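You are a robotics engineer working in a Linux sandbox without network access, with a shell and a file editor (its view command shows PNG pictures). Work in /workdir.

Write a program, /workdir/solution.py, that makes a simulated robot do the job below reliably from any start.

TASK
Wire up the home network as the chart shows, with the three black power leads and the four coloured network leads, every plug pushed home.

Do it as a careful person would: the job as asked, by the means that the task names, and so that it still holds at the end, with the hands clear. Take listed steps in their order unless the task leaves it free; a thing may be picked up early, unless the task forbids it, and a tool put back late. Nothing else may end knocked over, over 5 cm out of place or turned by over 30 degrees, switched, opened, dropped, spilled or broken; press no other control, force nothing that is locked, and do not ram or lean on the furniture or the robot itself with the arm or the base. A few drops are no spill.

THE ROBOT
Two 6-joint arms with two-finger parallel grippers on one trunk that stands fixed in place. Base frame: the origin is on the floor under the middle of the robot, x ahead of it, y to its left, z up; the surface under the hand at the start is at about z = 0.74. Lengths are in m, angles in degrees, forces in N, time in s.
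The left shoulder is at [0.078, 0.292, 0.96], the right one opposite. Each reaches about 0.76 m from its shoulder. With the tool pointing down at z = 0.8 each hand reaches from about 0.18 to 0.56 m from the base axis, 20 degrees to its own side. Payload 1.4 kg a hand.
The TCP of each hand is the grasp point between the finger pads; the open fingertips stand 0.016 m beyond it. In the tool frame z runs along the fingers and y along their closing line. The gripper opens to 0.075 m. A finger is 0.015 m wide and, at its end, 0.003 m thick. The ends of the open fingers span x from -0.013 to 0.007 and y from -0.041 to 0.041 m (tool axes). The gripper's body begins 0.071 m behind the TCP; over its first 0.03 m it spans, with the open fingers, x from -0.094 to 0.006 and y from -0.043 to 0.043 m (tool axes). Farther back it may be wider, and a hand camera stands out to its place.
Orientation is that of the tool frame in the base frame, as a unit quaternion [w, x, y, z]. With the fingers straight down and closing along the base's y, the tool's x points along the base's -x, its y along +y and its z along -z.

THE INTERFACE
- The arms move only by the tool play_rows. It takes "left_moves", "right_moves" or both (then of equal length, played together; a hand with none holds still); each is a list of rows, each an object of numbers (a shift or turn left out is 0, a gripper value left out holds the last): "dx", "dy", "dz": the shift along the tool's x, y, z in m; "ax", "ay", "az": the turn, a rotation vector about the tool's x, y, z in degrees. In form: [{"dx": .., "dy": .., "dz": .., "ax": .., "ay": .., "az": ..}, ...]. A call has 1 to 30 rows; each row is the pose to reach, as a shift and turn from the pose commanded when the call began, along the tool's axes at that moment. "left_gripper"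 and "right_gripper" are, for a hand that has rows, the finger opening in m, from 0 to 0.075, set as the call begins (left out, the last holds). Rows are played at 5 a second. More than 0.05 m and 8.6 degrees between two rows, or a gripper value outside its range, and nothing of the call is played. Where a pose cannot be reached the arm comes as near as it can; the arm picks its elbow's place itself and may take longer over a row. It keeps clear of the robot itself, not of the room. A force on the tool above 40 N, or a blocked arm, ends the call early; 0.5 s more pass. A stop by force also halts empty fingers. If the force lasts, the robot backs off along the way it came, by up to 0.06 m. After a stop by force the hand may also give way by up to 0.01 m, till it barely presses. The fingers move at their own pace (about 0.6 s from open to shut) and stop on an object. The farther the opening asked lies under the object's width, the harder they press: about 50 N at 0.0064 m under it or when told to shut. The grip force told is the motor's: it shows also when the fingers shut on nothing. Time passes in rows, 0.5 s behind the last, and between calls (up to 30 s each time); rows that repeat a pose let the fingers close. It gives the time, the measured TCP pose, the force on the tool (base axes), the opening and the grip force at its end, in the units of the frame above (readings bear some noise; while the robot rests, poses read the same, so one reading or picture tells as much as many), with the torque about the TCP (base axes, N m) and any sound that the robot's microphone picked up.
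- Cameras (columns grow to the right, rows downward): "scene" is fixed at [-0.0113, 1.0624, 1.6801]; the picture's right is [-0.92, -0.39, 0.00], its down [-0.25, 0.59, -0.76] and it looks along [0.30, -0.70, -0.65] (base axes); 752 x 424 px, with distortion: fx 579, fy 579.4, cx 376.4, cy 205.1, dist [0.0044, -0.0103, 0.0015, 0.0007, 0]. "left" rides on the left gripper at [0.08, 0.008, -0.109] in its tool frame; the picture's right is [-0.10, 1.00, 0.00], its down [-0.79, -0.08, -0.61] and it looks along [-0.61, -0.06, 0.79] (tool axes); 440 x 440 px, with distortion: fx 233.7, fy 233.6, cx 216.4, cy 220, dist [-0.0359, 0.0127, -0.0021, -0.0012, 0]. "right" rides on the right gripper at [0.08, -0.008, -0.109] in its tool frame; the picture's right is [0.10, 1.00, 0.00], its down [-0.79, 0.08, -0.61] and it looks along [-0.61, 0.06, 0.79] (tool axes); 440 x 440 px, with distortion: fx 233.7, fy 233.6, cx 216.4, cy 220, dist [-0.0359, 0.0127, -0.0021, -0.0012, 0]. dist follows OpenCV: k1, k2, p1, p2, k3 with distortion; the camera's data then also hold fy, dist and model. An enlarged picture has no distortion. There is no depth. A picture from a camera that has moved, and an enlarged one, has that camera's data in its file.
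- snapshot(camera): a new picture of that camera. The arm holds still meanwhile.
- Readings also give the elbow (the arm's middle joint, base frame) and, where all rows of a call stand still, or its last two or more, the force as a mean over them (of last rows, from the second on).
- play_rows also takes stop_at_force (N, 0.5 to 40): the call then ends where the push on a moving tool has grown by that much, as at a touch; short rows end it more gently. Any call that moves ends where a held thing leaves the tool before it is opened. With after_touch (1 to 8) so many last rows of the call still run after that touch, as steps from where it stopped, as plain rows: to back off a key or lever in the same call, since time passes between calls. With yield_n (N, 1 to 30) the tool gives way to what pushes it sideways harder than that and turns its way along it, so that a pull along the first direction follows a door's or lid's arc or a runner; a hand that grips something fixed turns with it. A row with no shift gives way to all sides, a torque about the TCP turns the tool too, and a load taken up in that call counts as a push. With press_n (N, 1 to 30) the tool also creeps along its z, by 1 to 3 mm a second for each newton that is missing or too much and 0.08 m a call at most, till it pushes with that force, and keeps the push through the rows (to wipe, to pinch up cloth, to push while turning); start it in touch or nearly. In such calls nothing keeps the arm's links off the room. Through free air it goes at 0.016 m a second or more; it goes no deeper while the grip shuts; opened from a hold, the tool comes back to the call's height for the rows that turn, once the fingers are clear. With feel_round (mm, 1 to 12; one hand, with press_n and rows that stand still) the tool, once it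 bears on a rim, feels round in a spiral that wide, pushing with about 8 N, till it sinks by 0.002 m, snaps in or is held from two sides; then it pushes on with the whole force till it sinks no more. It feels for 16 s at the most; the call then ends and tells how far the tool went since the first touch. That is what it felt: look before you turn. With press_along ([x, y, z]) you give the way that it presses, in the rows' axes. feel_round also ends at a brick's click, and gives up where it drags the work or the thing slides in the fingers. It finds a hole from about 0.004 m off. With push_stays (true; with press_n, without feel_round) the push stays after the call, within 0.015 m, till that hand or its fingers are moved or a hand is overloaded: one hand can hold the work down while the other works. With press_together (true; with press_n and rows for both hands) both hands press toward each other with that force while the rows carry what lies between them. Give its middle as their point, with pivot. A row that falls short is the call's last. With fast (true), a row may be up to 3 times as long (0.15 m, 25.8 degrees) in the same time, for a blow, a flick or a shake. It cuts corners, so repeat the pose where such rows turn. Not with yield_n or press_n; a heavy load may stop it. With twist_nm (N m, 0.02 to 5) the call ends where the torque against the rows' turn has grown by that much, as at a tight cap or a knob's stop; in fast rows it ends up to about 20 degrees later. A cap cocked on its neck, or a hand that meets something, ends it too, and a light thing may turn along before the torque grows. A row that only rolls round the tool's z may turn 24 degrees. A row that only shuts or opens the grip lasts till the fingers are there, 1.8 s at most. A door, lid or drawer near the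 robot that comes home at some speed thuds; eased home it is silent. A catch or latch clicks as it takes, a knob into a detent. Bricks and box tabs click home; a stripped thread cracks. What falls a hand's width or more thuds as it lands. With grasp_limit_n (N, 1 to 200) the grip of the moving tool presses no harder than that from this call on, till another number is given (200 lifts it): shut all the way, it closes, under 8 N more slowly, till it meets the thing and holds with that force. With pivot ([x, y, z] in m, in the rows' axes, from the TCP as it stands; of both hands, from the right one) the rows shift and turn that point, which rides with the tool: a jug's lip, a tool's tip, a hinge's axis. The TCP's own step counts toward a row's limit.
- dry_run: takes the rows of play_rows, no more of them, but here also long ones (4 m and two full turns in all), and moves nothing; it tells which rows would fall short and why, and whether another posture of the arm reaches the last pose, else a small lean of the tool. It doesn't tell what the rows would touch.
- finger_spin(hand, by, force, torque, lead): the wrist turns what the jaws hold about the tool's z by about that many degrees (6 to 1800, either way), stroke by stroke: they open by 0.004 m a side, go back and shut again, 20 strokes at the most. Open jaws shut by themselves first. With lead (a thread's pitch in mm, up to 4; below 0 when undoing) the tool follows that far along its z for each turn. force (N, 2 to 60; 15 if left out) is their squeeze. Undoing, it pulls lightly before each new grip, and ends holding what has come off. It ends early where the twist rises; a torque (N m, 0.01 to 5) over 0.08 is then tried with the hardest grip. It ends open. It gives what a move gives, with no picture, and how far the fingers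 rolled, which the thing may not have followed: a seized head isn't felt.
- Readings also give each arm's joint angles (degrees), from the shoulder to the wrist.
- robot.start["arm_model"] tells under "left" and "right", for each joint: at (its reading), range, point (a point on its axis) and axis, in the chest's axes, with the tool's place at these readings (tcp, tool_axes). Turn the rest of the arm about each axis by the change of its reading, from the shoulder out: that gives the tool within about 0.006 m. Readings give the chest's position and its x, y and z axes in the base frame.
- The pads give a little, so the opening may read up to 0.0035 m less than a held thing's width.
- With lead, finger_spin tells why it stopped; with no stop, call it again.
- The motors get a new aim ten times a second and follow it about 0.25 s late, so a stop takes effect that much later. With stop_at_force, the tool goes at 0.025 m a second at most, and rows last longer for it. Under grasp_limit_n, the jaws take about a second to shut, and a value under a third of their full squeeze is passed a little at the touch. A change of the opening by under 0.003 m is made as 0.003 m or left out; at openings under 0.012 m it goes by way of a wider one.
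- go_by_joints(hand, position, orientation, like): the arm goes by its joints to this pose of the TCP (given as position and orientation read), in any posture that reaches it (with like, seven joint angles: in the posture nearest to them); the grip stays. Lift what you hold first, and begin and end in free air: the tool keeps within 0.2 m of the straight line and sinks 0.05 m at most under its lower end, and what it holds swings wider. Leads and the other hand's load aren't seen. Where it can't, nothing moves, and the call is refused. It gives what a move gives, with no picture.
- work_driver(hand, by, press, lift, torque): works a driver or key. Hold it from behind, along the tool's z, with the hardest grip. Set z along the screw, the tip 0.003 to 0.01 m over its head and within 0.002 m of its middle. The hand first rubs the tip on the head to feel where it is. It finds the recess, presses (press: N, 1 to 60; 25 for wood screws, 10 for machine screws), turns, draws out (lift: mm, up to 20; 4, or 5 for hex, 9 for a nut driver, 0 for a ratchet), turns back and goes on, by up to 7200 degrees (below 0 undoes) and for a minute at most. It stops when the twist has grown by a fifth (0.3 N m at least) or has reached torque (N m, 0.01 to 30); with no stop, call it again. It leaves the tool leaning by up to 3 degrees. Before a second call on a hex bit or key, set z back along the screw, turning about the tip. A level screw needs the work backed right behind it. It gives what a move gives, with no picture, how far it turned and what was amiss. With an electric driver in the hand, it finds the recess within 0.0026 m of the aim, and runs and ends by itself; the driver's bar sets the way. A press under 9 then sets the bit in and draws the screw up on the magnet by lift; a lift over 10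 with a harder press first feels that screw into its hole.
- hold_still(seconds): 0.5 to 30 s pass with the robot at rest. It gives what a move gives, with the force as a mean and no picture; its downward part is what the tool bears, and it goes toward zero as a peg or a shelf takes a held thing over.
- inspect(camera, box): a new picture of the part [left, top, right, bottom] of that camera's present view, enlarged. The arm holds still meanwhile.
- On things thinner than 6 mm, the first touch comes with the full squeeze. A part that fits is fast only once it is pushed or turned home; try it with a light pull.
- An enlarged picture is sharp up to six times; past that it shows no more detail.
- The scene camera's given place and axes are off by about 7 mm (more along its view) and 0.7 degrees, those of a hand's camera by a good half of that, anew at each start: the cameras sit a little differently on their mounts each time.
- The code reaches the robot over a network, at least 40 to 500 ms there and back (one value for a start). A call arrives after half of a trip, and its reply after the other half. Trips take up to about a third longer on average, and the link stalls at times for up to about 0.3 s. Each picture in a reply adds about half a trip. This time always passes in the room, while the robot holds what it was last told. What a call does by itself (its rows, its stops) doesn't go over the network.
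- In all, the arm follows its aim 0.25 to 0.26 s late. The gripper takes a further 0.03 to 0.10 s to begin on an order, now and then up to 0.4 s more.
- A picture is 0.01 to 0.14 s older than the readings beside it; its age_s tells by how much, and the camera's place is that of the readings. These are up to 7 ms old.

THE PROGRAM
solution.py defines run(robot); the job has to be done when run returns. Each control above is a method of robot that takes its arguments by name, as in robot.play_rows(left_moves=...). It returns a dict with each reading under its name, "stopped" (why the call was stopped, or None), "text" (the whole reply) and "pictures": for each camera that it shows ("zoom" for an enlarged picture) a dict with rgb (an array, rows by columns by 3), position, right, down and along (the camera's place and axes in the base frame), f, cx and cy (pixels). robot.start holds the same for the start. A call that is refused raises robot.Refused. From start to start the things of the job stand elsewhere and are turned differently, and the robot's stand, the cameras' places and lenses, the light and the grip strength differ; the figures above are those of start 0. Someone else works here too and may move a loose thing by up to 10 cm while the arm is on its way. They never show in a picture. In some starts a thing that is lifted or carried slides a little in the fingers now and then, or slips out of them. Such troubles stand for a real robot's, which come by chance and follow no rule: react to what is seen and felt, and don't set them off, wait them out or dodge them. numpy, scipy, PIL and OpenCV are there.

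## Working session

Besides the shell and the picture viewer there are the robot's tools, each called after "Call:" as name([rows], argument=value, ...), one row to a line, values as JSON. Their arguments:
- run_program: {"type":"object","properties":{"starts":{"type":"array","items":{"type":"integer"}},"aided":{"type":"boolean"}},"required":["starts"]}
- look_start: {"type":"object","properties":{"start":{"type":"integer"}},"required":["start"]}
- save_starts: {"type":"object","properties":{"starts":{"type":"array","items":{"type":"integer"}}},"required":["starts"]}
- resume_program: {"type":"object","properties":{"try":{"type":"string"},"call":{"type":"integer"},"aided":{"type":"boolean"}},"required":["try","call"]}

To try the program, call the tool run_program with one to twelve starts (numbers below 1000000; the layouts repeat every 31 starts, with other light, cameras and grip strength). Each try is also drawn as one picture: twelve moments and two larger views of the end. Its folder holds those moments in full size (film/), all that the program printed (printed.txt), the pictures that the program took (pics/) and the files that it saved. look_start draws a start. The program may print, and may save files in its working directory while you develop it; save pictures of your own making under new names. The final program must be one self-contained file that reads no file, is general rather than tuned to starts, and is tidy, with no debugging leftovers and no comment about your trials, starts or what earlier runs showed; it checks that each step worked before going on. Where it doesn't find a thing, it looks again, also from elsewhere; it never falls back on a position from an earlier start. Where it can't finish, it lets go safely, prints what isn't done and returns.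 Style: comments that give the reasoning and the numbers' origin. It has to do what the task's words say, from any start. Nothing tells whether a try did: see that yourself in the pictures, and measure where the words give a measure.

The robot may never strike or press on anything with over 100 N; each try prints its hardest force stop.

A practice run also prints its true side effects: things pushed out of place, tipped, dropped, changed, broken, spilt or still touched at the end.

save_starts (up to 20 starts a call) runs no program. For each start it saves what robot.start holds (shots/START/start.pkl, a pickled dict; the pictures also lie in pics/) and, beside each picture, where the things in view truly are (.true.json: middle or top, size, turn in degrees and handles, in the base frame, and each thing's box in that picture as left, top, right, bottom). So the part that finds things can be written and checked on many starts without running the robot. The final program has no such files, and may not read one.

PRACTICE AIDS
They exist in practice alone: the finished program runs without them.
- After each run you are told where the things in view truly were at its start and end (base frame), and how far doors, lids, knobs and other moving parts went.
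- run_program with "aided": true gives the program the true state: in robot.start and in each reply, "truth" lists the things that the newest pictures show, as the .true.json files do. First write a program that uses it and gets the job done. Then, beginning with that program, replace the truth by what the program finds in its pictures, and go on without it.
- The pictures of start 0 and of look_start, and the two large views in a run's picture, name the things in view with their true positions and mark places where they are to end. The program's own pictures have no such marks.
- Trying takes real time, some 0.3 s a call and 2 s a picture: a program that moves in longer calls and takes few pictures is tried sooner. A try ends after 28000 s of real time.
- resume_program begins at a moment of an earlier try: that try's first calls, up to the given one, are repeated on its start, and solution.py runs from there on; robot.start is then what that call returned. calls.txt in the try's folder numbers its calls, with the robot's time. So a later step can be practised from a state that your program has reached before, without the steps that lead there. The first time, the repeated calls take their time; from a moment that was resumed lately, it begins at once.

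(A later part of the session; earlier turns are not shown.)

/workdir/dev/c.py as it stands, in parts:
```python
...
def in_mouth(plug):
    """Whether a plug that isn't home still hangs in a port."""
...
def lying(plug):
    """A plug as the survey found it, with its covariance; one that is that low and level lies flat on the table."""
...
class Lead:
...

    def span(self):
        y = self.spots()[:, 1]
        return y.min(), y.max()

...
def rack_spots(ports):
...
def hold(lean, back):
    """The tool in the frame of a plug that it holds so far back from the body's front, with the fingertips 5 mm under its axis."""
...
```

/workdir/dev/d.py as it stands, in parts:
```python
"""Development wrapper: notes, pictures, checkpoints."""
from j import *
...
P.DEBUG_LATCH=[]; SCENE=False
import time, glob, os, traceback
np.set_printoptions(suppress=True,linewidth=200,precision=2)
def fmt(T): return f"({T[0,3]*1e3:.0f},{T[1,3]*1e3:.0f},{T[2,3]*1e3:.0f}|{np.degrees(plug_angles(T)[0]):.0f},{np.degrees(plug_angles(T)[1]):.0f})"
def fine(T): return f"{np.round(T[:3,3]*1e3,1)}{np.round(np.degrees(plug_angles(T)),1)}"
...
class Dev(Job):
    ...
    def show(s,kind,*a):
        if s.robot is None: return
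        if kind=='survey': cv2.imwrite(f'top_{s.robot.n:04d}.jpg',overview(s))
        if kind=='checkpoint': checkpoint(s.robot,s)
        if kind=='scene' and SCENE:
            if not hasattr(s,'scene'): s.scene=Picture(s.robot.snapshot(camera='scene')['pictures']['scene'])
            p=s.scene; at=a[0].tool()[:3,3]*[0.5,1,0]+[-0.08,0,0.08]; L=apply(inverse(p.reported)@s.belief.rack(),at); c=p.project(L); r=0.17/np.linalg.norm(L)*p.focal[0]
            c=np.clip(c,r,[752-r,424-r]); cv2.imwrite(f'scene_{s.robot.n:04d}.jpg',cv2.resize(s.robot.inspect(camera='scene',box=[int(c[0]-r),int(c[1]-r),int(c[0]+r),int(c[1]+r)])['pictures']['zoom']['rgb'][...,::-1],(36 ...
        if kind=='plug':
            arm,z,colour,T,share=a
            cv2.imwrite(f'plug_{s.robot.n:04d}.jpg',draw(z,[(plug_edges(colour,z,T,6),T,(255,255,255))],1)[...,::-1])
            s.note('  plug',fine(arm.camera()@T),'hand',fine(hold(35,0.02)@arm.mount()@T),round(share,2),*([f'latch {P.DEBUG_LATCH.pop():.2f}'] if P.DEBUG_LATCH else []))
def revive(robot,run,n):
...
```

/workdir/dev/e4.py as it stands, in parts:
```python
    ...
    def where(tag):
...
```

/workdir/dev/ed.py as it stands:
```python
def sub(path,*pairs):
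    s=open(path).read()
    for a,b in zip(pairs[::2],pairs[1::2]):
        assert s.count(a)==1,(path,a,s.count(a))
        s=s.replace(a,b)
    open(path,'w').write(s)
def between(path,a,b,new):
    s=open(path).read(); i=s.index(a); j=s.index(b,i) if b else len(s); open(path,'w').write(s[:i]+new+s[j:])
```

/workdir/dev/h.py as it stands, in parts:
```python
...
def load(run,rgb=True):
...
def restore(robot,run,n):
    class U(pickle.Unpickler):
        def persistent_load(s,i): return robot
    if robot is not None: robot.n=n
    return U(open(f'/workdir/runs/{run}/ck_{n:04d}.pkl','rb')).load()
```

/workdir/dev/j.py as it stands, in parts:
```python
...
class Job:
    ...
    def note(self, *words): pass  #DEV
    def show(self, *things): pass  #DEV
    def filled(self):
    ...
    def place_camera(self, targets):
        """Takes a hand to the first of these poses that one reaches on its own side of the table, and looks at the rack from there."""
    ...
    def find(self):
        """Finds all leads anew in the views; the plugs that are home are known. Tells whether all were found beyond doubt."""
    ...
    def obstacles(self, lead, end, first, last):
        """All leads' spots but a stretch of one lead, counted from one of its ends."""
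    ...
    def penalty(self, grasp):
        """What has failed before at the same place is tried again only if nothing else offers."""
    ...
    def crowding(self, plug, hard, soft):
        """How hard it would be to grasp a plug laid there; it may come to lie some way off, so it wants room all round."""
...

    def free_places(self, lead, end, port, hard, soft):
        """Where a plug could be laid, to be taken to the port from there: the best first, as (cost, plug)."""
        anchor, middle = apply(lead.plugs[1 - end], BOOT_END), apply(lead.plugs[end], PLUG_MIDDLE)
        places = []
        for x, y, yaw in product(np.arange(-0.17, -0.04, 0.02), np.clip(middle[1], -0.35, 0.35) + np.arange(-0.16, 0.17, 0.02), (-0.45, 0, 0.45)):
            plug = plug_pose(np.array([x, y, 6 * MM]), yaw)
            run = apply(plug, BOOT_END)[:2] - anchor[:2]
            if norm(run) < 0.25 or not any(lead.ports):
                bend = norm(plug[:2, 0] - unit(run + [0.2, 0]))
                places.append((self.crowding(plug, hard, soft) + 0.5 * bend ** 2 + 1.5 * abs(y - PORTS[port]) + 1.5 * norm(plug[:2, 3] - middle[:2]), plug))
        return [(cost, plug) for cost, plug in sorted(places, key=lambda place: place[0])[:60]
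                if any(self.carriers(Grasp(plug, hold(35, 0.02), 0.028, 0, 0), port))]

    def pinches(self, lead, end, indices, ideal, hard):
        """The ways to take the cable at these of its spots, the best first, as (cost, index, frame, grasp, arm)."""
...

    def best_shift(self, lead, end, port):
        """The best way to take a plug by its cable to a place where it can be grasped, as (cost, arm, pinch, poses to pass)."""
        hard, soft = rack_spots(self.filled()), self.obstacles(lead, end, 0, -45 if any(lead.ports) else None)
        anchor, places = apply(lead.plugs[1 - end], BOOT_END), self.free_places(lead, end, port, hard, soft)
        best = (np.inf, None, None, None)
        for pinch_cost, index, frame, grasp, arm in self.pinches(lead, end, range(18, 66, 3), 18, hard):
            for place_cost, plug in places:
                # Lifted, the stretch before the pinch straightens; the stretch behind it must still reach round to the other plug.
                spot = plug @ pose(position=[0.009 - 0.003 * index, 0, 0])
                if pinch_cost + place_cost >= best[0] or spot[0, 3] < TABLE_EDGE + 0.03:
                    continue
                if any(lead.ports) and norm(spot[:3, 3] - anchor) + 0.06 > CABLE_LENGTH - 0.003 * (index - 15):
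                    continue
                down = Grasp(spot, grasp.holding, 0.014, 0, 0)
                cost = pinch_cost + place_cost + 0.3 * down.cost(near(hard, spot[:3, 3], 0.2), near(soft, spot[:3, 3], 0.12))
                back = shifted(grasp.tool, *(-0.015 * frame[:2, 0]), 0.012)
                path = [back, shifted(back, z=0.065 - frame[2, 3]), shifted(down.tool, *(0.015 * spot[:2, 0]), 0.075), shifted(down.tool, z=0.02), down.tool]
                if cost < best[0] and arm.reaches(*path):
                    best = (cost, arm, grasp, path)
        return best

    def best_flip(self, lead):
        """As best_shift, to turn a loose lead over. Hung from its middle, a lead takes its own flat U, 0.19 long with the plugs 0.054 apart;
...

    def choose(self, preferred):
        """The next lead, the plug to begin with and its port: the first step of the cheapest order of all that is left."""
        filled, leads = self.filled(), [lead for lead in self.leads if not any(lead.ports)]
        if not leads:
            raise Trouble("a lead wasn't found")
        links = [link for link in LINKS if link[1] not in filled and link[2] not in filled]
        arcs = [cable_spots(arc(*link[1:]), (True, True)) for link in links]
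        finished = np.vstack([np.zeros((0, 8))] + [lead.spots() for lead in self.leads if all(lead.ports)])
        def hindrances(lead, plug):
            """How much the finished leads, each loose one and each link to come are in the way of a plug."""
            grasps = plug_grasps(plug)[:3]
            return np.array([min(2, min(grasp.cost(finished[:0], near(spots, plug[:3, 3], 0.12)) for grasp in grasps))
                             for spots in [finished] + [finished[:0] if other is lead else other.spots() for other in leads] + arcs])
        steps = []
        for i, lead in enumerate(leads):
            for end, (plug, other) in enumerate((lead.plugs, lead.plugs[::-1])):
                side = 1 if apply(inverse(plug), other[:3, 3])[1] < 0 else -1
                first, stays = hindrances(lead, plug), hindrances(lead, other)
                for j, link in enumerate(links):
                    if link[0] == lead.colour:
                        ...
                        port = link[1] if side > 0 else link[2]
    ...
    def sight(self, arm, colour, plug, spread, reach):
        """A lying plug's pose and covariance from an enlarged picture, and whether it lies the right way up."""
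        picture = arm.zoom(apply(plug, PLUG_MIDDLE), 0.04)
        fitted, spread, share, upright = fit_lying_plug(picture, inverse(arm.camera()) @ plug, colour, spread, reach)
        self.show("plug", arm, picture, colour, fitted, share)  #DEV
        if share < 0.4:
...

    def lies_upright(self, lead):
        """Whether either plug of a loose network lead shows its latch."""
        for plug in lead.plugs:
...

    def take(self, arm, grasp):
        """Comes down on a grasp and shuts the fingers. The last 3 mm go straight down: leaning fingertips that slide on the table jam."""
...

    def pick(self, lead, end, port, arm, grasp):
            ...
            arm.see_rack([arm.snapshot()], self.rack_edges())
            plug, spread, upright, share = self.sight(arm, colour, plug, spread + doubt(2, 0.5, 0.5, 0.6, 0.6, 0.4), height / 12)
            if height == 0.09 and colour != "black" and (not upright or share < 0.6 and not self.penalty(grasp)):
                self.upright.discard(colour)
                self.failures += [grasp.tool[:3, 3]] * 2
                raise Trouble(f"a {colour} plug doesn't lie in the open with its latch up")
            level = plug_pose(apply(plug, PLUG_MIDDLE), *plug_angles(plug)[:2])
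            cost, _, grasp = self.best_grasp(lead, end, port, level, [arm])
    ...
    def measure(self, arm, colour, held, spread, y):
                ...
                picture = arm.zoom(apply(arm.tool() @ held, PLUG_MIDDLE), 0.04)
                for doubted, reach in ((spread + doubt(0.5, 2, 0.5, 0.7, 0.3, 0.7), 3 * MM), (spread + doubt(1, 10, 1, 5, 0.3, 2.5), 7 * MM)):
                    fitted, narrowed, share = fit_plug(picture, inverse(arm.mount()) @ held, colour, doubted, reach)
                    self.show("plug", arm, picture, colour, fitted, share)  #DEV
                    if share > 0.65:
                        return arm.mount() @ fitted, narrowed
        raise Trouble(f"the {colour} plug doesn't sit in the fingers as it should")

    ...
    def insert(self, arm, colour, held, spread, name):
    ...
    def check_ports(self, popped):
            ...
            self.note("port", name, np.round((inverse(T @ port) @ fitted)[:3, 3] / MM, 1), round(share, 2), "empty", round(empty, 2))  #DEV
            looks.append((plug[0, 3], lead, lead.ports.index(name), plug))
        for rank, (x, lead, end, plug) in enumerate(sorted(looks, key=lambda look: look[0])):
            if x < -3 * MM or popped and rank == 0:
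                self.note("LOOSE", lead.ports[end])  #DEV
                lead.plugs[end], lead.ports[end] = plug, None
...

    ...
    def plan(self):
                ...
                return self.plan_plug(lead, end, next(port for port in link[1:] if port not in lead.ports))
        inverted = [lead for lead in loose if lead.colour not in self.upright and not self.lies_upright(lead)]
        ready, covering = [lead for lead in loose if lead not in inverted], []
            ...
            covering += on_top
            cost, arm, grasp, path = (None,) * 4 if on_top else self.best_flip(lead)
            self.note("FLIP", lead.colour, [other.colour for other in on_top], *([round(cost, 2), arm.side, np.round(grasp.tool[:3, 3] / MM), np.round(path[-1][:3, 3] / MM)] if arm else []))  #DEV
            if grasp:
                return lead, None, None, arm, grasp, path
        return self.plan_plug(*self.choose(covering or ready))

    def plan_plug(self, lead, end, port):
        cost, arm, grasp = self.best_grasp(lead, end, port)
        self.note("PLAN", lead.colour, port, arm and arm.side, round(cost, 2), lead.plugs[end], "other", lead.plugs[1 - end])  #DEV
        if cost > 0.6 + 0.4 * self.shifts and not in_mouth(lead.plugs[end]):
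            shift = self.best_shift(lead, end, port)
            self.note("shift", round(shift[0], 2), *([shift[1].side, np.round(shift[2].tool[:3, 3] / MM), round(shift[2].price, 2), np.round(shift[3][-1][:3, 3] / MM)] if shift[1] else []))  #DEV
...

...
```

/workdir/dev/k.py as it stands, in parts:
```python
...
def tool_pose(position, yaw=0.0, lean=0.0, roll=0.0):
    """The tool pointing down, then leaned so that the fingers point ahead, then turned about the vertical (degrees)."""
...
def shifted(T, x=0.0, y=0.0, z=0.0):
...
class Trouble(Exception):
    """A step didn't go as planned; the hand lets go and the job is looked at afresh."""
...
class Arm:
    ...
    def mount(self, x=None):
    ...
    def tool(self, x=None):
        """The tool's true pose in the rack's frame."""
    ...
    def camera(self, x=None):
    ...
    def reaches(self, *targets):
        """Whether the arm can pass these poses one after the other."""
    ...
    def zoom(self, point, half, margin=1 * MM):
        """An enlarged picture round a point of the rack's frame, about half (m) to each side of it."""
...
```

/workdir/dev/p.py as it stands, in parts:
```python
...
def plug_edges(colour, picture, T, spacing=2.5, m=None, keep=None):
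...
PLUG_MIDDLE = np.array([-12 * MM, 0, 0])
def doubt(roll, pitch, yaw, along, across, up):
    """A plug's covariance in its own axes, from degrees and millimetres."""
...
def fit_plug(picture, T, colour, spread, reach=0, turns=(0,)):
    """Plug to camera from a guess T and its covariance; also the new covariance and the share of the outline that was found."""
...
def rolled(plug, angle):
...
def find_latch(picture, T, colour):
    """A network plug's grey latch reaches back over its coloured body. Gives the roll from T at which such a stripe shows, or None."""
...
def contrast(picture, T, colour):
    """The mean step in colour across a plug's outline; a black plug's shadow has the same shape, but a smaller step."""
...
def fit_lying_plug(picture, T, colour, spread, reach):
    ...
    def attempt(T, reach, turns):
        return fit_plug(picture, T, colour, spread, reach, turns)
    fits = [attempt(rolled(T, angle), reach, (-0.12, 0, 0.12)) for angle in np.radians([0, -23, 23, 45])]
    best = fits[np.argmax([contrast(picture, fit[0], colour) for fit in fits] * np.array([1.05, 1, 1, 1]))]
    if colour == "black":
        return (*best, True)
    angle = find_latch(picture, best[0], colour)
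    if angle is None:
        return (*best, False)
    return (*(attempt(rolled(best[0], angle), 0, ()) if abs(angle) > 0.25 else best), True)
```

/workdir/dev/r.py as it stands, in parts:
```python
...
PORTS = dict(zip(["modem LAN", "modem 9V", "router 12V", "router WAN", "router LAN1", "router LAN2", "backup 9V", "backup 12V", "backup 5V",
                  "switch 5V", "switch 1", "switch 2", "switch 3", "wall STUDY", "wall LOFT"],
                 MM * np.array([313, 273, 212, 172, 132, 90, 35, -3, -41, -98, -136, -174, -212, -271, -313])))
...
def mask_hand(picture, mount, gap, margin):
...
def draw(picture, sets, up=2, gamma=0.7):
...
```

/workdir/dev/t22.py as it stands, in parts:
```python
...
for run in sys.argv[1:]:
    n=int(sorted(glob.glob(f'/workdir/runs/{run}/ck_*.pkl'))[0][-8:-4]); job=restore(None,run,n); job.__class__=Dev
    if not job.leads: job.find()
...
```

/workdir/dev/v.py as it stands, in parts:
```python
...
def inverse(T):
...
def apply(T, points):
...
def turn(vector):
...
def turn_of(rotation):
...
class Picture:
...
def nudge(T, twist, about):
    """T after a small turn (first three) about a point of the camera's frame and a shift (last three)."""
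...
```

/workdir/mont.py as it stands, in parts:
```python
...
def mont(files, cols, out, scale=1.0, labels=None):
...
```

View /workdir/tmp/a.png

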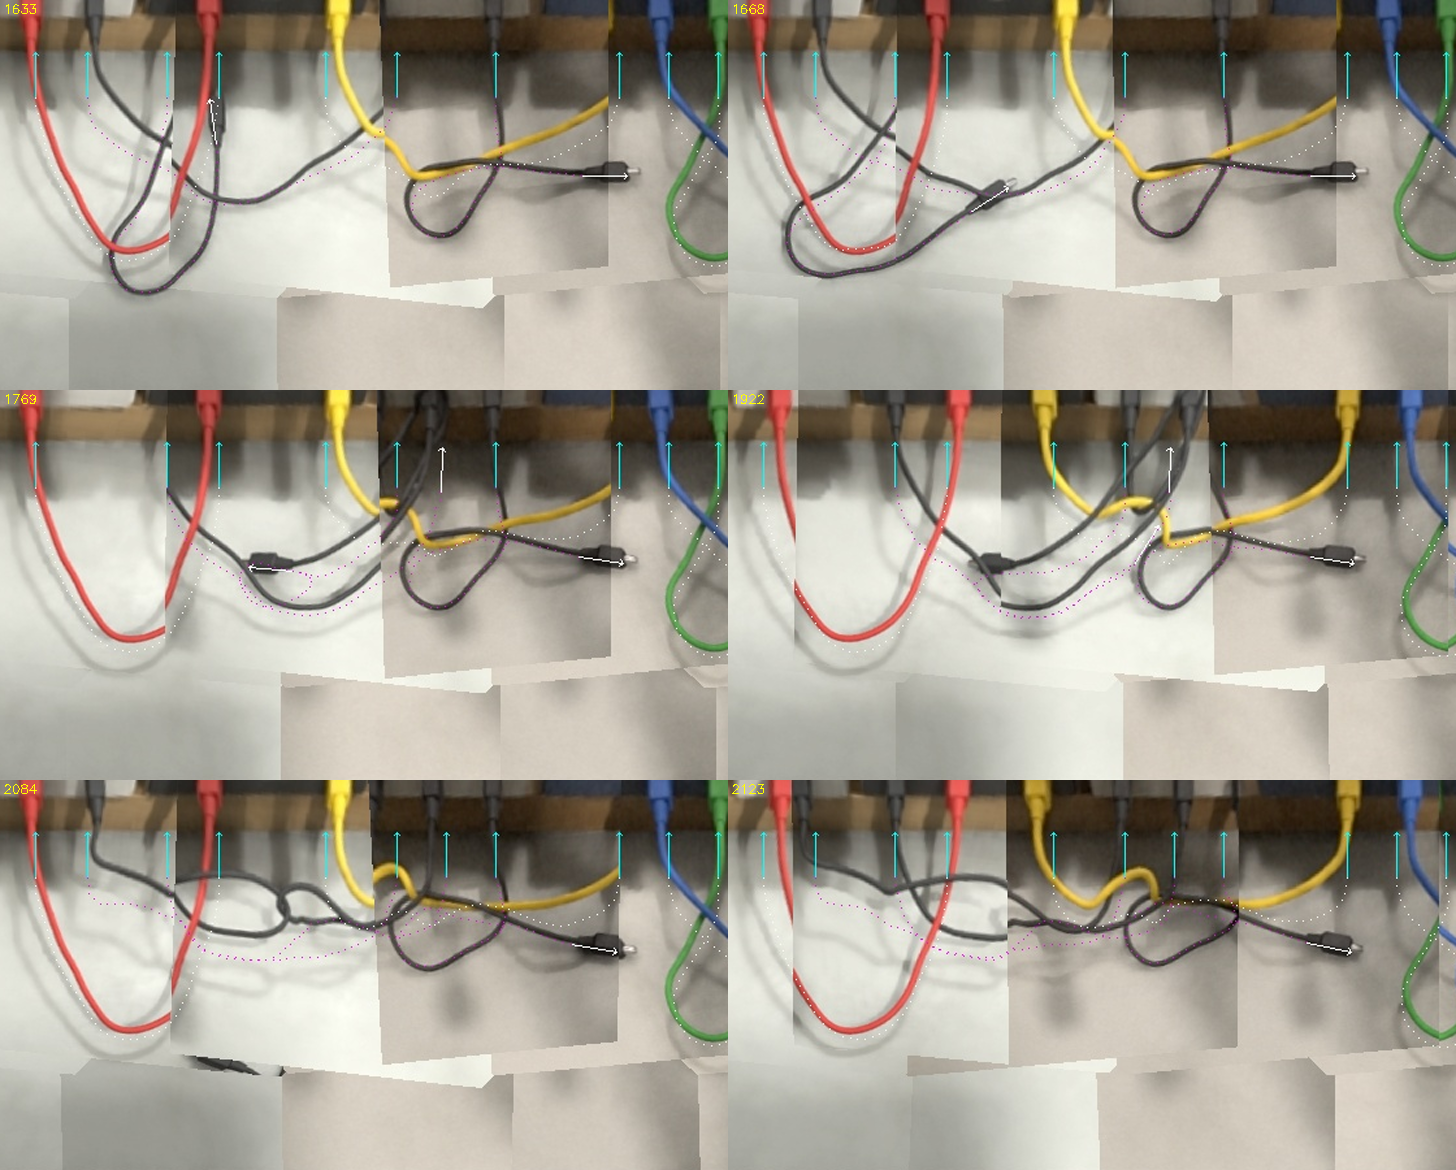

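```bash
cd /workdir/dev; cat > /tmp/e.py <<'E'
from ed import *
between('j.py','    def lies_upright(self, lead):','    def take(self','''    def shows_latch(self, lead, end):
        """Whether a loose network plug lies in the open with its latch up. Only from steeply above does the latch lie well over the body."""
        x, y, _ = apply(lead.plugs[end], PLUG_MIDDLE)
        arm = self.place_camera([tool_pose([x + 0.01 + 0.001 * lean, y, 0.1], 0, lean) for lean in (10, 20, 30, 0)])
        if arm is None:
            return True
        plug, _, upright, share = self.sight(arm, lead.colour, *lying(lead.plugs[end]), 7.5 * MM)
        return upright and share > 0.6

''')
sub('j.py','''            plug, spread, upright, share = self.sight(''','''            plug, spread, _, _ = self.sight(''',
'''            if height == 0.09 and colour != "black" and (not upright or share < 0.6 and not self.penalty(grasp)):
                self.upright.discard(colour)
                self.failures += [grasp.tool[:3, 3]] * 2
                raise Trouble(f"a {colour} plug doesn't lie in the open with its latch up")
''','',
'not self.lies_upright(lead)]','not any(self.shows_latch(lead, end) for end in (0, 1))]',
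'''        self.note("PLAN", lead.colour''','''        if grasp and lead.colour != "black" and not in_mouth(lead.plugs[end]) and not self.shows_latch(lead, end):
            cost += 2
        self.note("PLAN", lead.colour''',
'''            looks.append((plug[0, 3], lead, lead.ports.index(name), plug))
        for rank, (x, lead, end, plug) in enumerate(sorted(looks, key=lambda look: look[0])):
            if x < -3 * MM or popped and rank == 0:
''','''            looks.append((plug[0, 3], share, lead, lead.ports.index(name), plug))
        for rank, (x, share, lead, end, plug) in enumerate(sorted(looks, key=lambda look: look[0])):
            if x < -0.03 or x < -3 * MM and share > 0.6 or popped and rank == 0:
''')
E
PYTHONPATH=. python /tmp/e.py; python -c "import d"; du -sh ../runs; df -h /workdir | tail -1
```

```text
5.9G	../runs
/dev/vda        252G  7.6G   74G  10% /
```

Call:
run_program(starts=[9,18])

```text
start 9: the program ran to its end; ended at 1796 s after 1217 calls; force stops 0; side effects: none; picture: runs/026_start9/film.png
truly, at the start (base frame, m): network lead middle [0.361, 0.282, 0.743]; network plug middle [0.452, 0.336, 0.746], turned -72.0 degrees; network plug middle [0.468, 0.289, 0.746], turned -73.0 degrees; power lead middle [0.404, 0.19, 0.743]; power plug middle [0.509, 0.207, 0.746], turned -91.0 degrees; power plug middle [0.505, 0.153, 0.746], turned -98.0 degrees; power lead middle [0.41, 0.05, 0.743]; power plug middle [0.501, 0.107, 0.746], turned -71.0 degrees; power plug middle [0.517, 0.055, 0.746], turned -74.0 degrees; network lead middle [0.354, -0.031, 0.744]; network plug middle [0.458, -0.033, 0.746], turned 96.0 degrees; network plug middle [0.441, -0.075, 0.748], turned 55.0 degrees; power lead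 middle [0.403, -0.176, 0.743]; power plug middle [0.5, -0.132, 0.746], turned -80.0 degrees; power plug middle [0.509, -0.186, 0.746], turned -80.0 degrees; network lead middle [0.298, -0.215, 0.747]
truly, at the end (base frame, m): network lead middle [0.448, 0.22, 0.771]; network plug middle [0.547, 0.292, 0.785], turned -90.0 degrees; network plug middle [0.547, 0.151, 0.785], turned -90.0 degrees; power lead middle [0.467, 0.092, 0.766]; power plug middle [0.545, 0.191, 0.785], turned -90.0 degrees; power plug middle [0.545, -0.024, 0.785], turned -90.0 degrees; power lead middle [0.468, 0.128, 0.765]; power plug middle [0.545, 0.251, 0.785], turned -88.0 degrees; power plug middle [0.545, 0.014, 0.785], turned -91.0 degrees; network lead middle [0.421, -0.157, 0.775]; network plug middle [0.372, -0.055, 0.747], turned 43.0 degrees; power lead middle [0.445, -0.089, 0.764]; power plug middle [0.545, -0.062, 0.785], turned -90.0 degrees; power plug middle [0.545, -0.119, 0.785], turned -90.0 degrees; network lead middle [0.45, -0.266, 0.763]; network plug middle [0.546, -0.334, 0.785], turned -90.0 degrees
END 13 TROUBLE 8 FLIP 2 laid 9

start 18: the program ran to its end; ended at 1853 s after 1244 calls; force stops 0; side effects: none; picture: runs/026_start18/film.png
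truly, at the start (base frame, m): network lead middle [0.321, 0.236, 0.743]; network plug middle [0.422, 0.273, 0.746], turned -85.0 degrees; network plug middle [0.428, 0.219, 0.746], turned -85.0 degrees; power lead middle [0.319, 0.142, 0.743]; power plug middle [0.425, 0.158, 0.746], turned -96.0 degrees; power plug middle [0.419, 0.105, 0.746], turned -96.0 degrees; power lead middle [0.354, 0.016, 0.743]; power plug middle [0.458, 0.044, 0.746], turned -90.0 degrees; power plug middle [0.458, -0.011, 0.746], turned -90.0 degrees; network lead middle [0.295, 0.001, 0.745]; network plug middle [0.399, 0.033, 0.746], turned -87.0 degrees; network plug middle [0.4, -0.021, 0.746], turned -87.0 degrees; power lead middle [0.266, -0.127, 0.743]; power plug middle [0.353, -0.066, 0.746], turned -70.0 degrees; power plug middle [0.372, -0.117, 0.746], turned -70.0 degrees; network lead middle [0.273, -0.302, 0.743]
truly, at the end (base frame, m): network lead middle [0.398, 0.173, 0.772]; network plug middle [0.496, 0.241, 0.785], turned -89.0 degrees; network plug middle [0.496, 0.101, 0.785], turned -90.0 degrees; power lead middle [0.408, 0.032, 0.767]; power plug middle [0.494, 0.14, 0.785], turned -86.0 degrees; power plug middle [0.494, -0.073, 0.785], turned -94.0 degrees; power lead middle [0.416, 0.082, 0.774]; power plug middle [0.495, 0.202, 0.785], turned -89.0 degrees; power plug middle [0.495, -0.036, 0.785], turned -92.0 degrees; network lead middle [0.412, -0.095, 0.774]; network plug middle [0.496, 0.019, 0.785], turned -89.0 degrees; network plug middle [0.496, -0.207, 0.785], turned -90.0 degrees; power lead middle [0.395, -0.143, 0.764]; power plug middle [0.495, -0.112, 0.785], turned -90.0 degrees; power plug middle [0.495, -0.169, 0.785], turned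 -89.0 degrees; network lead middle [0.398, -0.314, 0.77]
END 12 TROUBLE 15 FLIP 10 laid 3 failed 1
```

```bash
cd /workdir/runs; grep -v "  plug" 026_start9/notes.txt | grep -v -E " (grasp|shut|find) " | cut -c1-130 | tail -42; echo; grep -v "  plug" 026_start18/notes.txt | grep -v -E " (grasp|find|PLAN|push) " | cut -c1-150 | tail -52
```

```text
#515 push HOME 16 [[-3.2, -1.3, 0.8], [-1.3, -1.8, 1.2]] [4.3, -2.3, 2.0] [-12.9  -0.9   0. ]
#529 PLAN yellow switch 1 right 0.21 (-70,-7,6|2,-12) other (-97,4,11|32,-0)
#549 TROUBLE the yellow plug doesn't sit in the fingers as it should
#575 PLAN black router 12V left 0.45 (-38,229,6|-0,1) other (-41,173,7|-8,2)
#605 push HOME 20 [[-4.0, 0.9, 1.0], [-1.3, 0.8, 1.6]] [5.1, 0.8, 3.1] [-20.3   2.7  -0.6]
#616 PLAN black backup 12V left 0.0 (-43,174,6|2,-0) other (0,212,45|0,-0)
#647 push HOME 24 [[-2.6, 1.4, 1.1], [0.3, 1.7, 1.4]] [8.0, 1.9, 2.9] [-22.6   4.4  -1.1]
#667 PLAN red router WAN left 0.0 (-79,311,6|17,0) other (-95,357,6|15,-0)
#698 push HOME 24 [[-1.9, 0.6, 1.3], [0.0, 0.9, 1.8]] [7.5, 0.7, 3.8] [-13.4   0.4  -5.1]
#712 PLAN red modem LAN left 0.0 (-105,327,6|59,-1) other (0,172,45|0,-0)
#739 push HOME 20 [[-2.0, -1.0, 0.7], [-0.4, -1.3, 1.1]] [6.1, -1.3, 2.3] [-16.6   0.6  -2.1]
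#754 PLAN yellow switch 1 right 0.0 (-137,-132,6|-26,-3) other (-156,-27,6|59,-0)
#784 push HOME 24 [[-1.0, -1.2, 0.8], [0.7, -2.0, 1.1]] [8.4, -3.4, 2.9] [-18.2  -1.6  -3.9]
#796 PLAN yellow router LAN2 right 3.21 (-164,-32,6|103,0) other (0,-136,45|0,-0)
#796 shift 0.53 right [-148. -119.   18.] 0.18 [-180.  -38.   18.]
#806 laid 0.0032
#819 PLAN yellow router LAN2 right 2.17 (-154,-13,6|92,0) other (0,-136,45|0,-0)
#819 shift 0.36 right [-153.  -66.   18.] 0.04 [-148.  -24.   18.]
#828 laid 0.0032
#841 PLAN yellow router LAN2 right 2.0 (-119,6,6|74,-0) other (0,-136,45|0,-0)
#841 shift 0.4 left [-131.  -36.   18.] 0.03 [-140.  -20.   18.]
#854 laid 0.0025
#868 PLAN yellow router LAN2 right 2.0 (-120,15,6|75,0) other (0,-136,45|0,-0)
#868 shift 0.26 left [-131.  -28.   18.] 0.0 [-140.  -11.   18.]
#878 laid 0.0022
#890 PLAN yellow router LAN2 right 2.0 (-123,23,6|76,0) other (0,-136,45|0,-0)
#933 PLAN yellow router LAN2 right 2.5 (-120,20,6|75,0) other (0,-136,45|0,-0)
#933 shift 0.29 right [-132.  -22.   18.] 0.0 [-140.  -26.   18.]
#945 laid 0.0025
#956 PLAN yellow router LAN2 right 2.0 (-108,1,6|69,0) other (0,-136,45|0,-0)
#1002 PLAN yellow router LAN2 right 2.6 (-108,-3,6|68,-1) other (0,-136,45|0,-0)
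#1002 shift 0.43 left [-142.  -75.   19.] 0.15 [-192.  -44.   18.]
#1012 laid 0.0032
#1026 PLAN yellow router LAN2 right 2.0 (-189,-17,6|108,-0) other (0,-136,45|0,-0)
#1070 PLAN yellow router LAN2 right 2.5 (-186,-20,7|104,0) other (0,-136,45|0,-0)
#1116 PLAN yellow router LAN2 right 3.0 (-185,-19,8|102,0) other (0,-136,45|0,-0)
#1160 PLAN yellow router LAN2 right 3.5 (-181,-19,6|102,0) other (0,-136,45|0,-0)
#1160 shift 0.68 right [-165. -106.   18.] 0.18 [-200.  -44.   18.]
#1169 laid 0.0029
#1182 PLAN yellow router LAN2 right 2.95 (-177,-30,6|97,1) other (0,-136,45|0,-0)
#1190 TROUBLE a yellow plug isn't where it was seen
#1217 END 13 1435 237

#24 calibrated 3 5 [ 0.49 -0.07  0.74  0.  ]
#47 calibrated 3 5 [ 0.5  -0.07  0.73  0.01]
#88 FLIP green []
#103 shut 0.0127 [-0.2  0.5 -0. ] [-0.7  0.3  3. ]
#142 shut 0.0127 [1.9 0.  0.6] [-1.3 -0.8  1.2]
#174 FLIP green []
#186 shut 0.0109 [ 0.6  0.6 -0.3] [-0.9 -0.4  0.5]
#225 shut 0.0109 [0.1 0.6 0.8] [-0.7 -1.5  0. ]
#262 FLIP green []
#275 shut 0.0109 [0.9 0.1 0.5] [-0.6  0.1  0.5]
#310 shut 0.0109 [ 0.3 -0.   0.2] [-1.8  0.3  0.3]
#348 FLIP green []
#364 shut 0.0127 [ 0.5 -0.2  0.9] [-0.8  0.3 -0.8]
#402 shut 0.013 [ 0.9 -0.3  0.4] [-1.7  0.5  2.6]
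#412 TROUBLE the red plug doesn't sit in the fingers as it should
#453 shut 0.013 [0.  0.2 0.4] [-0.4 -0.6  0.9]
#490 FLIP green []
#498 TROUBLE a black plug isn't where it was seen
#531 FLIP green []
#544 shut 0.0109 [0.8 0.1 0.7] [ 0.   0.4 -0.2]
#587 shut 0.0109 [ 0.  -0.6  0. ] [ 0.8 -0.4  0.5]
#625 FLIP green []
#645 shut 0.013 [1.1 0.3 0.5] [ 0.8 -0.9  2.5]
#648 TROUBLE stopped in row 4 (left hand): the held thing left the tool; the commanded pose is now the 
#680 FLIP green []
#683 shift 0.24 left [-152.  115.   18.] 0.07 [-216.  115.   18.]
#695 shut 0.0031 [-0.2 -0.7  0.6] [-1.4  0.5  7.3]
#696 laid 0.0031
#711 FLIP green []
#727 shut 0.0133 [-0.1  0.2  0.3] [-1.  -0.2  0.8]
#767 shift 0.53 right [-129.   47.   18.] 0.22 [-188.   38.   18.]
#777 shut 0.0034 [ 0.1 -0.6  0.2] [-1.1 -1.7  1.3]
#778 laid 0.0034
#802 shut 0.0127 [-0.1  1.5  0.3] [-0.8 -1.5  0. ]
#835 FLIP green []
#838 shift 0.4 right [-243. -328.   18.] 0.19 [-228. -323.   18.]
#847 shut 0.0031 [ 0.  -0.4  0.5] [ 0.  -0.6  4.9]
#848 laid 0.0031
#857 TROUBLE a green plug isn't where it was seen
#890 TROUBLE a green plug isn't where it was seen
#923 TROUBLE a green plug isn't where it was seen
#956 TROUBLE a green plug isn't where it was seen
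#989 TROUBLE a green plug isn't where it was seen
#1022 TROUBLE a green plug isn't where it was seen
#1052 TROUBLE a green plug isn't where it was seen
#1085 TROUBLE a green plug isn't where it was seen
#1118 TROUBLE a green plug isn't where it was seen
#1151 TROUBLE a green plug isn't where it was seen
#1184 TROUBLE a green plug isn't where it was seen
#1217 TROUBLE a green plug isn't where it was seen
#1244 END 12 1420 234
```

```bash
cd /workdir/runs; grep "  plug" 026_start9/notes.txt | awk '{n=substr($1,2)+0; if(n>520&&n<550||n>790&&n<935) print}' | cut -c1-150; grep "  plug" 026_start18/notes.txt | awk '{n=substr($1,2)+0; if(n>830&&n<895||n>400&&n<413) print}' | cut -c1-150; ls 026_start9/plug_* | tr '\n' ' ' | sed 's/026_start9.plug_//g; s/.jpg//g'
```

```text
#529   plug [-72.   -6.3   8.7][-5.4 -6.8  9.2] hand [  9.4   2.  -76.7][-6.3 17.9 11.9] 0.65 latch 0.94
#532   plug [-72.1  -5.5   5. ][ -2.1 -20.5   9.9] hand [ 18.8   2.8 -84.6][-3.7 -8.3 11.1] 0.63 latch 0.35
#535   plug [-72.1  -5.8   5.4][ -2.8 -21.1   8.5] hand [  9.2  -1.9 -36.7][-0.9 -1.4  8.7] 0.53 latch 0.04
#542   plug [ -94. -136.   76.][ -0.4 -32.5  -0.3] hand [-3.2 -0.1 -2.9][ 0.2 -3.9 -0.1] 0.58
#542   plug [ -94.2 -135.8   76.4][  0.2 -31.    0.2] hand [-3.6  0.1 -2.7][ 0.7 -2.5  0.1] 0.65
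#544   plug [-129.3 -135.4   86.5][  0.4 -19.1   0.2] hand [2.  0.1 1. ][-0.1  1.8 -0.1] 0.23
#544   plug [-136.4 -135.6   86.2][  0.9 -17.3   0.4] hand [-4.5  0.  -1.8][ 0.5  3.6 -0.1] 0.58
#546   plug [ -53.8 -135.7   53.4][-0.3 -4.   0.2] hand [-3.4  0.  -2.8][-0.3 -3.4 -0. ] 0.63
#546   plug [ -54.2 -135.6   53.3][-0.1 -7.5 -0.1] hand [-3.7  0.1 -3. ][ 0.  -7.  -0.4] 0.6
#796   plug [-163.   -32.5    5.9][ 98.7  -3.1 -20.6] hand [  1.9   9.8 -81.9][ 96.6  -7.  -45.7] 0.75 latch 0.04
#819   plug [-153.8  -10.8    6.4][ 90.   -1.3 -17.3] hand [  5.8  13.7 -81.1][ 88.9  -1.4 -42.9] 0.86 latch 0.00
#841   plug [-119.1    8.8    6.2][ 73.6  -1.3 -16.4] hand [  8.9  12.1 -77.2][ 73.9   6.1 -40.8] 0.88 latch 0.02
#868   plug [-119.    16.3    6.4][ 73.6  -1.2 -15.8] hand [  7.7  11.  -79.3][ 74.    5.6 -40.1] 0.87 latch 0.01
#890   plug [-122.9   24.2    6.5][ 75.    0.4 -14.1] hand [  3.8  15.4 -80.5][ 76.3   7.3 -38.2] 0.88 latch 0.01
#893   plug [-121.3   27.9    7.4][70.7  0.   5.6] hand [  6.5  -3.9 -85.3][-4.6  0.8  5. ] 0.51 latch 0.00
#896   plug [-121.7   27.7    8.7][71.  -0.   6.7] hand [ -3.    2.9 -38.2][-0.3 -0.8  7. ] 0.49 latch 0.00
#933   plug [-118.4   18.4    6.4][ 73.1  -1.2 -17.1] hand [  7.5   9.9 -78.3][ 75.    5.6 -41.3] 0.93 latch 0.02
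#405   plug [-93.9 173.   76.5][ -0.1 -25.8   0.6] hand [-3.8  1.1 -1.8][-0.3  2.   0.1] 0.42
#405   plug [-93.6 172.8  74.9][ -1.1 -27.8   0.2] hand [-2.8  0.8 -3.1][-1.1 -0.   0.1] 0.45
#407   plug [-133.8  172.9   83.4][ -0.5 -21.4  -0.2] hand [-4.2  0.9 -2.6][-0.5 -0.8  0.1] 0.44
#407   plug [-133.1  172.8   82.5][ -0.6 -22.3  -0.4] hand [-3.2  0.9 -3.1][-0.6 -1.6 -0.1] 0.49
#409   plug [-52.  171.9  56.1][-0.1  3.2 -0.4] hand [-3.7  1.  -1.5][-0.2  3.1  0.2] 0.46
#409   plug [-51.1 171.6  54.6][-0.9  0.3 -0.3] hand [-2.8  0.7 -3. ][-1.1  0.2  0.3] 0.45
#832   plug [-157.5 -322.7    5.8][ 2.2 -1.4 -0. ] hand [  7.8   0.6 -80. ][ 2.4 23.2 -0.9] 1.0 latch 0.03
#835   plug [-164. -354.    9.][-35.1   7.8  -0.3] hand [  6.5  -6.3 -73.4][-40.   27.9  15.6] 0.97 latch 0.03
#838   plug [-157.3 -322.3    5.8][ 2.2 -1.5  0.4] hand [ 10.2  -0.4 -79.1][ 1.9 23.3 -0.9] 1.0 latch 0.03
#857   plug [-147.4 -315.7    7.3][ 6.4  0.3 48.3] hand [  5.9   1.9 -78.9][ 6.3 24.6 45.4] 0.38 latch 0.32
#887   plug [-147.6 -316.6    8.1][ 5.4 -3.6 -3.5] hand [ 12.    1.7 -77.7][ 5.3 21.2 -5.6] 0.53 latch 0.03
#890   plug [-274.6 -335.1    6.6][179.4  -0.   -3.9] hand [ -5.9  -4.  -83.6][179.5 -25.4  -4. ] 0.27 latch 0.02
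0075 0079 0082 0085 0088 0091 0120 0123 0126 0149 0153 0156 0165 0193 0196 0205 0237 0240 0249 0280 0283 0292 0294 0296 0329 0332 0340 0365 0368 0371 0380 0406 0409 0412 0422 0448 0451 0454 0463 0489 0492 0495 0503 0529 0532 0535 0542 0544 0546 0578 0581 0593 0619 0622 0634 0667 0670 0673 0682 0712 0715 0718 0727 0754 0757 0760 0769 0796 0819 0841 0868 0890 0893 0896 0933 0956 0959 0962 1002 1026 1029 1032 1070 1073 1076 1116 1119 1122 1160 1182 1185 1188 
```

```bash
cd /workdir/runs; rm -f ../tmp/a.png; python ../mont.py 5 0.6 ../tmp/a.png 026_start9/plug_{0529,0535,0542,0546,0796,0819,0868,0893,0896,1029}.jpg 026_start18/plug_{0405,0409,0838,0857,0887}.jpg
```

```text
(no output)
```

View /workdir/tmp/a.png

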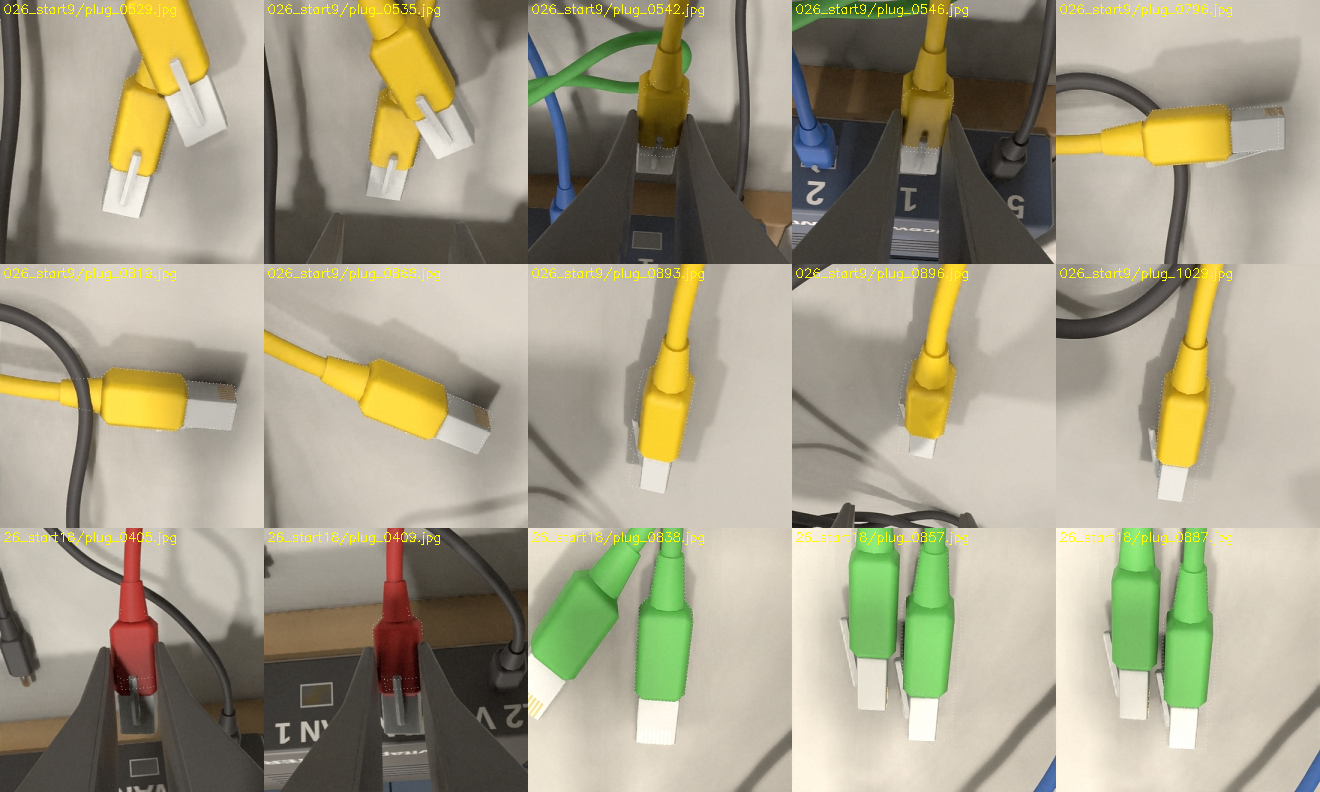

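```bash
cd /workdir/dev; cat > /tmp/e.py <<'E'
from ed import *
sub('c.py','''    def span(self):''','''    def side(self, end):
        """1 if the cable bends to the right from the plug at that end, else -1. The plugs' places don't tell: they may lie crossed."""
        run = np.diff(self.course, axis=0)
        yaw = np.unwrap(np.arctan2(run[:, 1], run[:, 0]))
        return 1 if (yaw[-1] > yaw[0]) == (end == 0) else -1

    def span(self):''')
sub('j.py','side = 1 if apply(inverse(plug), other[:3, 3])[1] < 0 else -1','side = lead.side(end)',
'def free_places(self, lead, end, port, hard, soft):','def free_places(self, lead, end, port, hard, soft, beside=0):',
'''        places = []
        for x, y, yaw in product(np.arange(-0.17, -0.04, 0.02), np.clip(middle[1], -0.35, 0.35) + np.arange(-0.16, 0.17, 0.02), (-0.45, 0, 0.45)):''',
'''        places = []
        along = anchor[1] + beside * np.arange(0.03, 0.12, 0.02) if beside else np.clip(middle[1], -0.35, 0.35) + np.arange(-0.16, 0.17, 0.02)
        for x, y, yaw in product(np.arange(-0.17, -0.04, 0.02), along, (-0.45, 0, 0.45)):''',
'def best_shift(self, lead, end, port):','def best_shift(self, lead, end, port, beside):',
'self.free_places(lead, end, port, hard, soft)\n','self.free_places(lead, end, port, hard, soft, beside)\n',
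'''    def choose(self''','''    def best_drag(self, lead):
        """As best_shift, to draw a whole loose lead to where its middle can be reached."""
        hard, soft = rack_spots(self.filled()), self.obstacles(lead, 0, 0, None)
        ahead = -0.06 - max(plug[0, 3] for plug in lead.plugs)
        moves = sorted((sum(min(2, self.crowding(shifted(plug, ahead, y), hard, soft)) for plug in lead.plugs) + 5 * abs(y), y)
                       for y in np.arange(-0.12, 0.13, 0.03) if np.hypot(ahead, y) > 0.05)
        for pinch_cost, _, _, grasp, arm in self.pinches(lead, 0, range(19, 117, 6), 67, hard):
            for cost, y in moves:
                path = [shifted(grasp.tool, z=0.008), shifted(grasp.tool, ahead, y, 0.008), shifted(grasp.tool, ahead, y, 0.003)]
                if pinch_cost < np.inf and arm.reaches(*path):
                    return pinch_cost + cost, arm, grasp, path
        return np.inf, None, None, None

    def choose(self''',
'''            cost, arm, grasp, path = (None,) * 4 if on_top else self.best_flip(lead)
''','''            cost, arm, grasp, path = (None,) * 4 if on_top else self.best_flip(lead)
            if not on_top and grasp is None:
                cost, arm, grasp, path = self.best_drag(lead)
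                self.note("DRAG")  #DEV
''',
'''        if grasp and lead.colour != "black" and not in_mouth(lead.plugs[end]) and not self.shows_latch(lead, end):
            cost += 2
''','''        beside = 0
        if grasp and lead.colour != "black" and not in_mouth(lead.plugs[end]) and not self.shows_latch(lead, end):
            # The cable's twist rolls a plug upright only on one side of its partner; the two sides are tried in turn.
            cost += 2
            beside = any(lead.ports) * np.sign(PORTS[port] - lead.plugs[1 - end][1, 3]) * (-1) ** self.shifts
''',
'shift = self.best_shift(lead, end, port)','shift = self.best_shift(lead, end, port, beside)',
'''                for doubted, reach in ((spread + doubt(0.5, 2, 0.5, 0.7, 0.3, 0.7), 3 * MM), (spread + doubt(1, 10, 1, 5, 0.3, 2.5), 7 * MM)):
                    fitted, narrowed, share = fit_plug(picture, inverse(arm.mount()) @ held, colour, doubted, reach)
                    self.show("plug", arm, picture, colour, fitted, share)  #DEV
                    if share > 0.65:
                        return arm.mount() @ fitted, narrowed
''','''                self.show("held", picture, inverse(arm.mount()) @ held, colour, spread, arm.mount())  #DEV
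                fitted, narrowed, share = fit_held_plug(picture, inverse(arm.mount()) @ held, colour, spread)
                self.show("plug", arm, picture, colour, fitted, share)  #DEV
                if share > 0.65:
                    return arm.mount() @ fitted, narrowed
''',
'''        picture = arm.zoom(apply(plug, PLUG_MIDDLE), 0.04)
        fitted, spread''','''        picture = arm.zoom(apply(plug, PLUG_MIDDLE), 0.04)
        self.show("lying", picture, inverse(arm.camera()) @ plug, colour, spread, reach, arm.camera())  #DEV
        fitted, spread''')
sub('p.py','''    fits = [attempt(rolled(T, angle), reach, (-0.12, 0, 0.12)) for angle in np.radians([0, -23, 23, 45])]
    best = fits[np.argmax([contrast(picture, fit[0], colour) for fit in fits] * np.array([1.05, 1, 1, 1]))]
''','''    rolls = np.radians([0, -23, 23, 45] + [-45, 90] * (colour != "black"))
    fits = [attempt(rolled(T, roll), reach, (-0.12, 0, 0.12)) for roll in rolls]
    best = fits[np.argmax([contrast(picture, fit[0], colour) for fit in fits] * np.where(rolls == 0, 1.05, 1))]
''',
'''    angle = find_latch(picture, best[0], colour)
    if angle is None:
        return (*best, False)
    return (*(attempt(rolled(best[0], angle), 0, ()) if abs(angle) > 0.25 else best), True)
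''','''    level = rolled(best[0], -turn_of(T[:3, :3].T @ best[0][:3, :3])[0])
    angle = find_latch(picture, level, colour)
    return (*best, False) if angle is None else (*attempt(rolled(level, angle), 0, ()), True)

def fit_held_plug(picture, T, colour, spread):
    """As fit_plug, for a plug between the pads. If it isn't where it is expected, it has slid or tipped between them."""
    fits = [fit_plug(picture, T, colour, spread + doubt(0.5, 2, 0.5, 0.7, 0.3, 0.7), 3 * MM)]
    if fits[0][2] < 0.8:
        for pitch in np.radians([-30, -20, -10, 0, 10, 20]):
            tipped = nudge(T, np.r_[T[:3, 1] * pitch, 0, 0, 0], apply(T, PLUG_MIDDLE))
            fits.append(fit_plug(picture, tipped, colour, spread + doubt(1, 5, 1, 5, 0.3, 2.5), 7 * MM))
    return max(fits, key=lambda fit: fit[2] + 0.1 * (fit is fits[0]))
''')
sub('d.py',"        if kind=='checkpoint'","        if kind in ('held','lying'): pickle.dump(a,open(f'{kind}_{s.robot.n:04d}.pkl','wb'))\n        if kind=='checkpoint'",'import time, glob','import pickle, time, glob')
E
PYTHONPATH=. python /tmp/e.py; cat > t30.py <<'E'
from d import *
from h import load
import sys; sys.path.insert(0,'/workdir'); from mont import mont
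ims=[]
for run,ck,side,colour,ns,gap in (('026_start9',None,'right','yellow',(542,544,546),0.013),('026_start18',None,'left','red',(405,407,409),0.013)):
    cks=sorted(int(f[-8:-4]) for f in glob.glob(f'/workdir/runs/{run}/ck_*.pkl')); job=revive(None,run,max(c for c in cks if c<ns[0]))
    arm=job.arms[side=='right']; L=load(f'/workdir/runs/{run}',False)
    for n in ns:
        p=L[n][2]['pictures']['zoom']; p['rgb']=cv2.imread(f"/workdir/runs/{run}/pics/{p['file']}")[...,::-1].copy(); pic=Picture(p); mask_hand(pic,arm.mount(),gap,MM)
        T=inverse(arm.mount())@inverse(hold(35,0.02)); t0=time.time()
        F,_,share=fit_held_plug(pic,T,colour,doubt(1,4,1,2.5,0.5,1)); print(run,n,fine(hold(35,0.02)@arm.mount()@F),round(share,2),time.time()-t0)
        ims.append(draw(pic,[(plug_edges(colour,pic,F,3),F,(255,255,255))],1)[...,::-1])
mont(ims,3,'/workdir/tmp/a.png',1)
job=revive(None,'026_start18',72); job.find(); l=[l for l in job.leads if l.colour=='green'][0]
c,arm,g,path=job.best_drag(l); print(c,arm.side,fmt(g.tool),[fmt(p) for p in path])
d=path[-1][:3,3]-g.tool[:3,3]; d[2]=0; l.plugs=[shifted(p,*d) for p in l.plugs]; l.course=l.course+d; l.course[:,2]=0.002; r=job.best_flip(l); print(r[0],r[1] and r[1].side)
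for l in job.leads: print(l.colour,[l.side(e) for e in (0,1)],[fmt(p) for p in l.plugs])
E
rm -f ../tmp/a.png; ls ../runs/026_start18/ck_* | head -2; python t30.py
```

```text
../runs/026_start18/ck_0072.pkl
../runs/026_start18/ck_0125.pkl
026_start9 542 [-4.1  0.  -0.4][ 0.3 21.  -0.1] 0.95 0.5125598907470703
026_start9 544 [-3.6  0.1 -0.6][ 0.3 21.  -0.2] 0.97 0.4973421096801758
026_start9 546 [-6.3 -0.2  0.4][ 0.2 20.1 -1.4] 0.85 0.5086710453033447
026_start18 405 [-1.9  0.5  4.7][-2.2 27.7  1.4] 0.75 0.47801899909973145
026_start18 407 [-3.3  0.5  5.6][-2.3 33.5  1.8] 0.75 0.484755277633667
026_start18 409 [-1.4  0.3  4.6][-2.4 28.5  1.6] 0.75 0.5178813934326172
0.28800000000000003 right (-259,-287,18|148,-0) ['(-259,-287,26|148,-0)', '(-165,-287,26|148,-0)', '(-165,-287,21|148,-0)']
0.03000000000000015 right
red [-1, 1] ['(-69,291,6|5,-0)', '(-74,345,6|6,0)']
yellow [-1, 1] ['(-98,52,6|3,0)', '(-100,105,6|3,-1)']
green [-1, 1] ['(-60,-323,6|-0,-9)', '(-67,-354,9|-32,0)']
blue [-1, 1] ['(-117,-232,6|10,0)', '(-129,-182,6|10,-0)']
black [-1, 1] ['(-122,-42,6|19,0)', '(-140,9,6|18,0)']
black [-1, 1] ['(-76,176,6|-7,-0)', '(-71,229,6|-8,0)']
black [-1, 1] ['(-38,62,6|1,0)', '(-40,116,6|1,-0)']
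```

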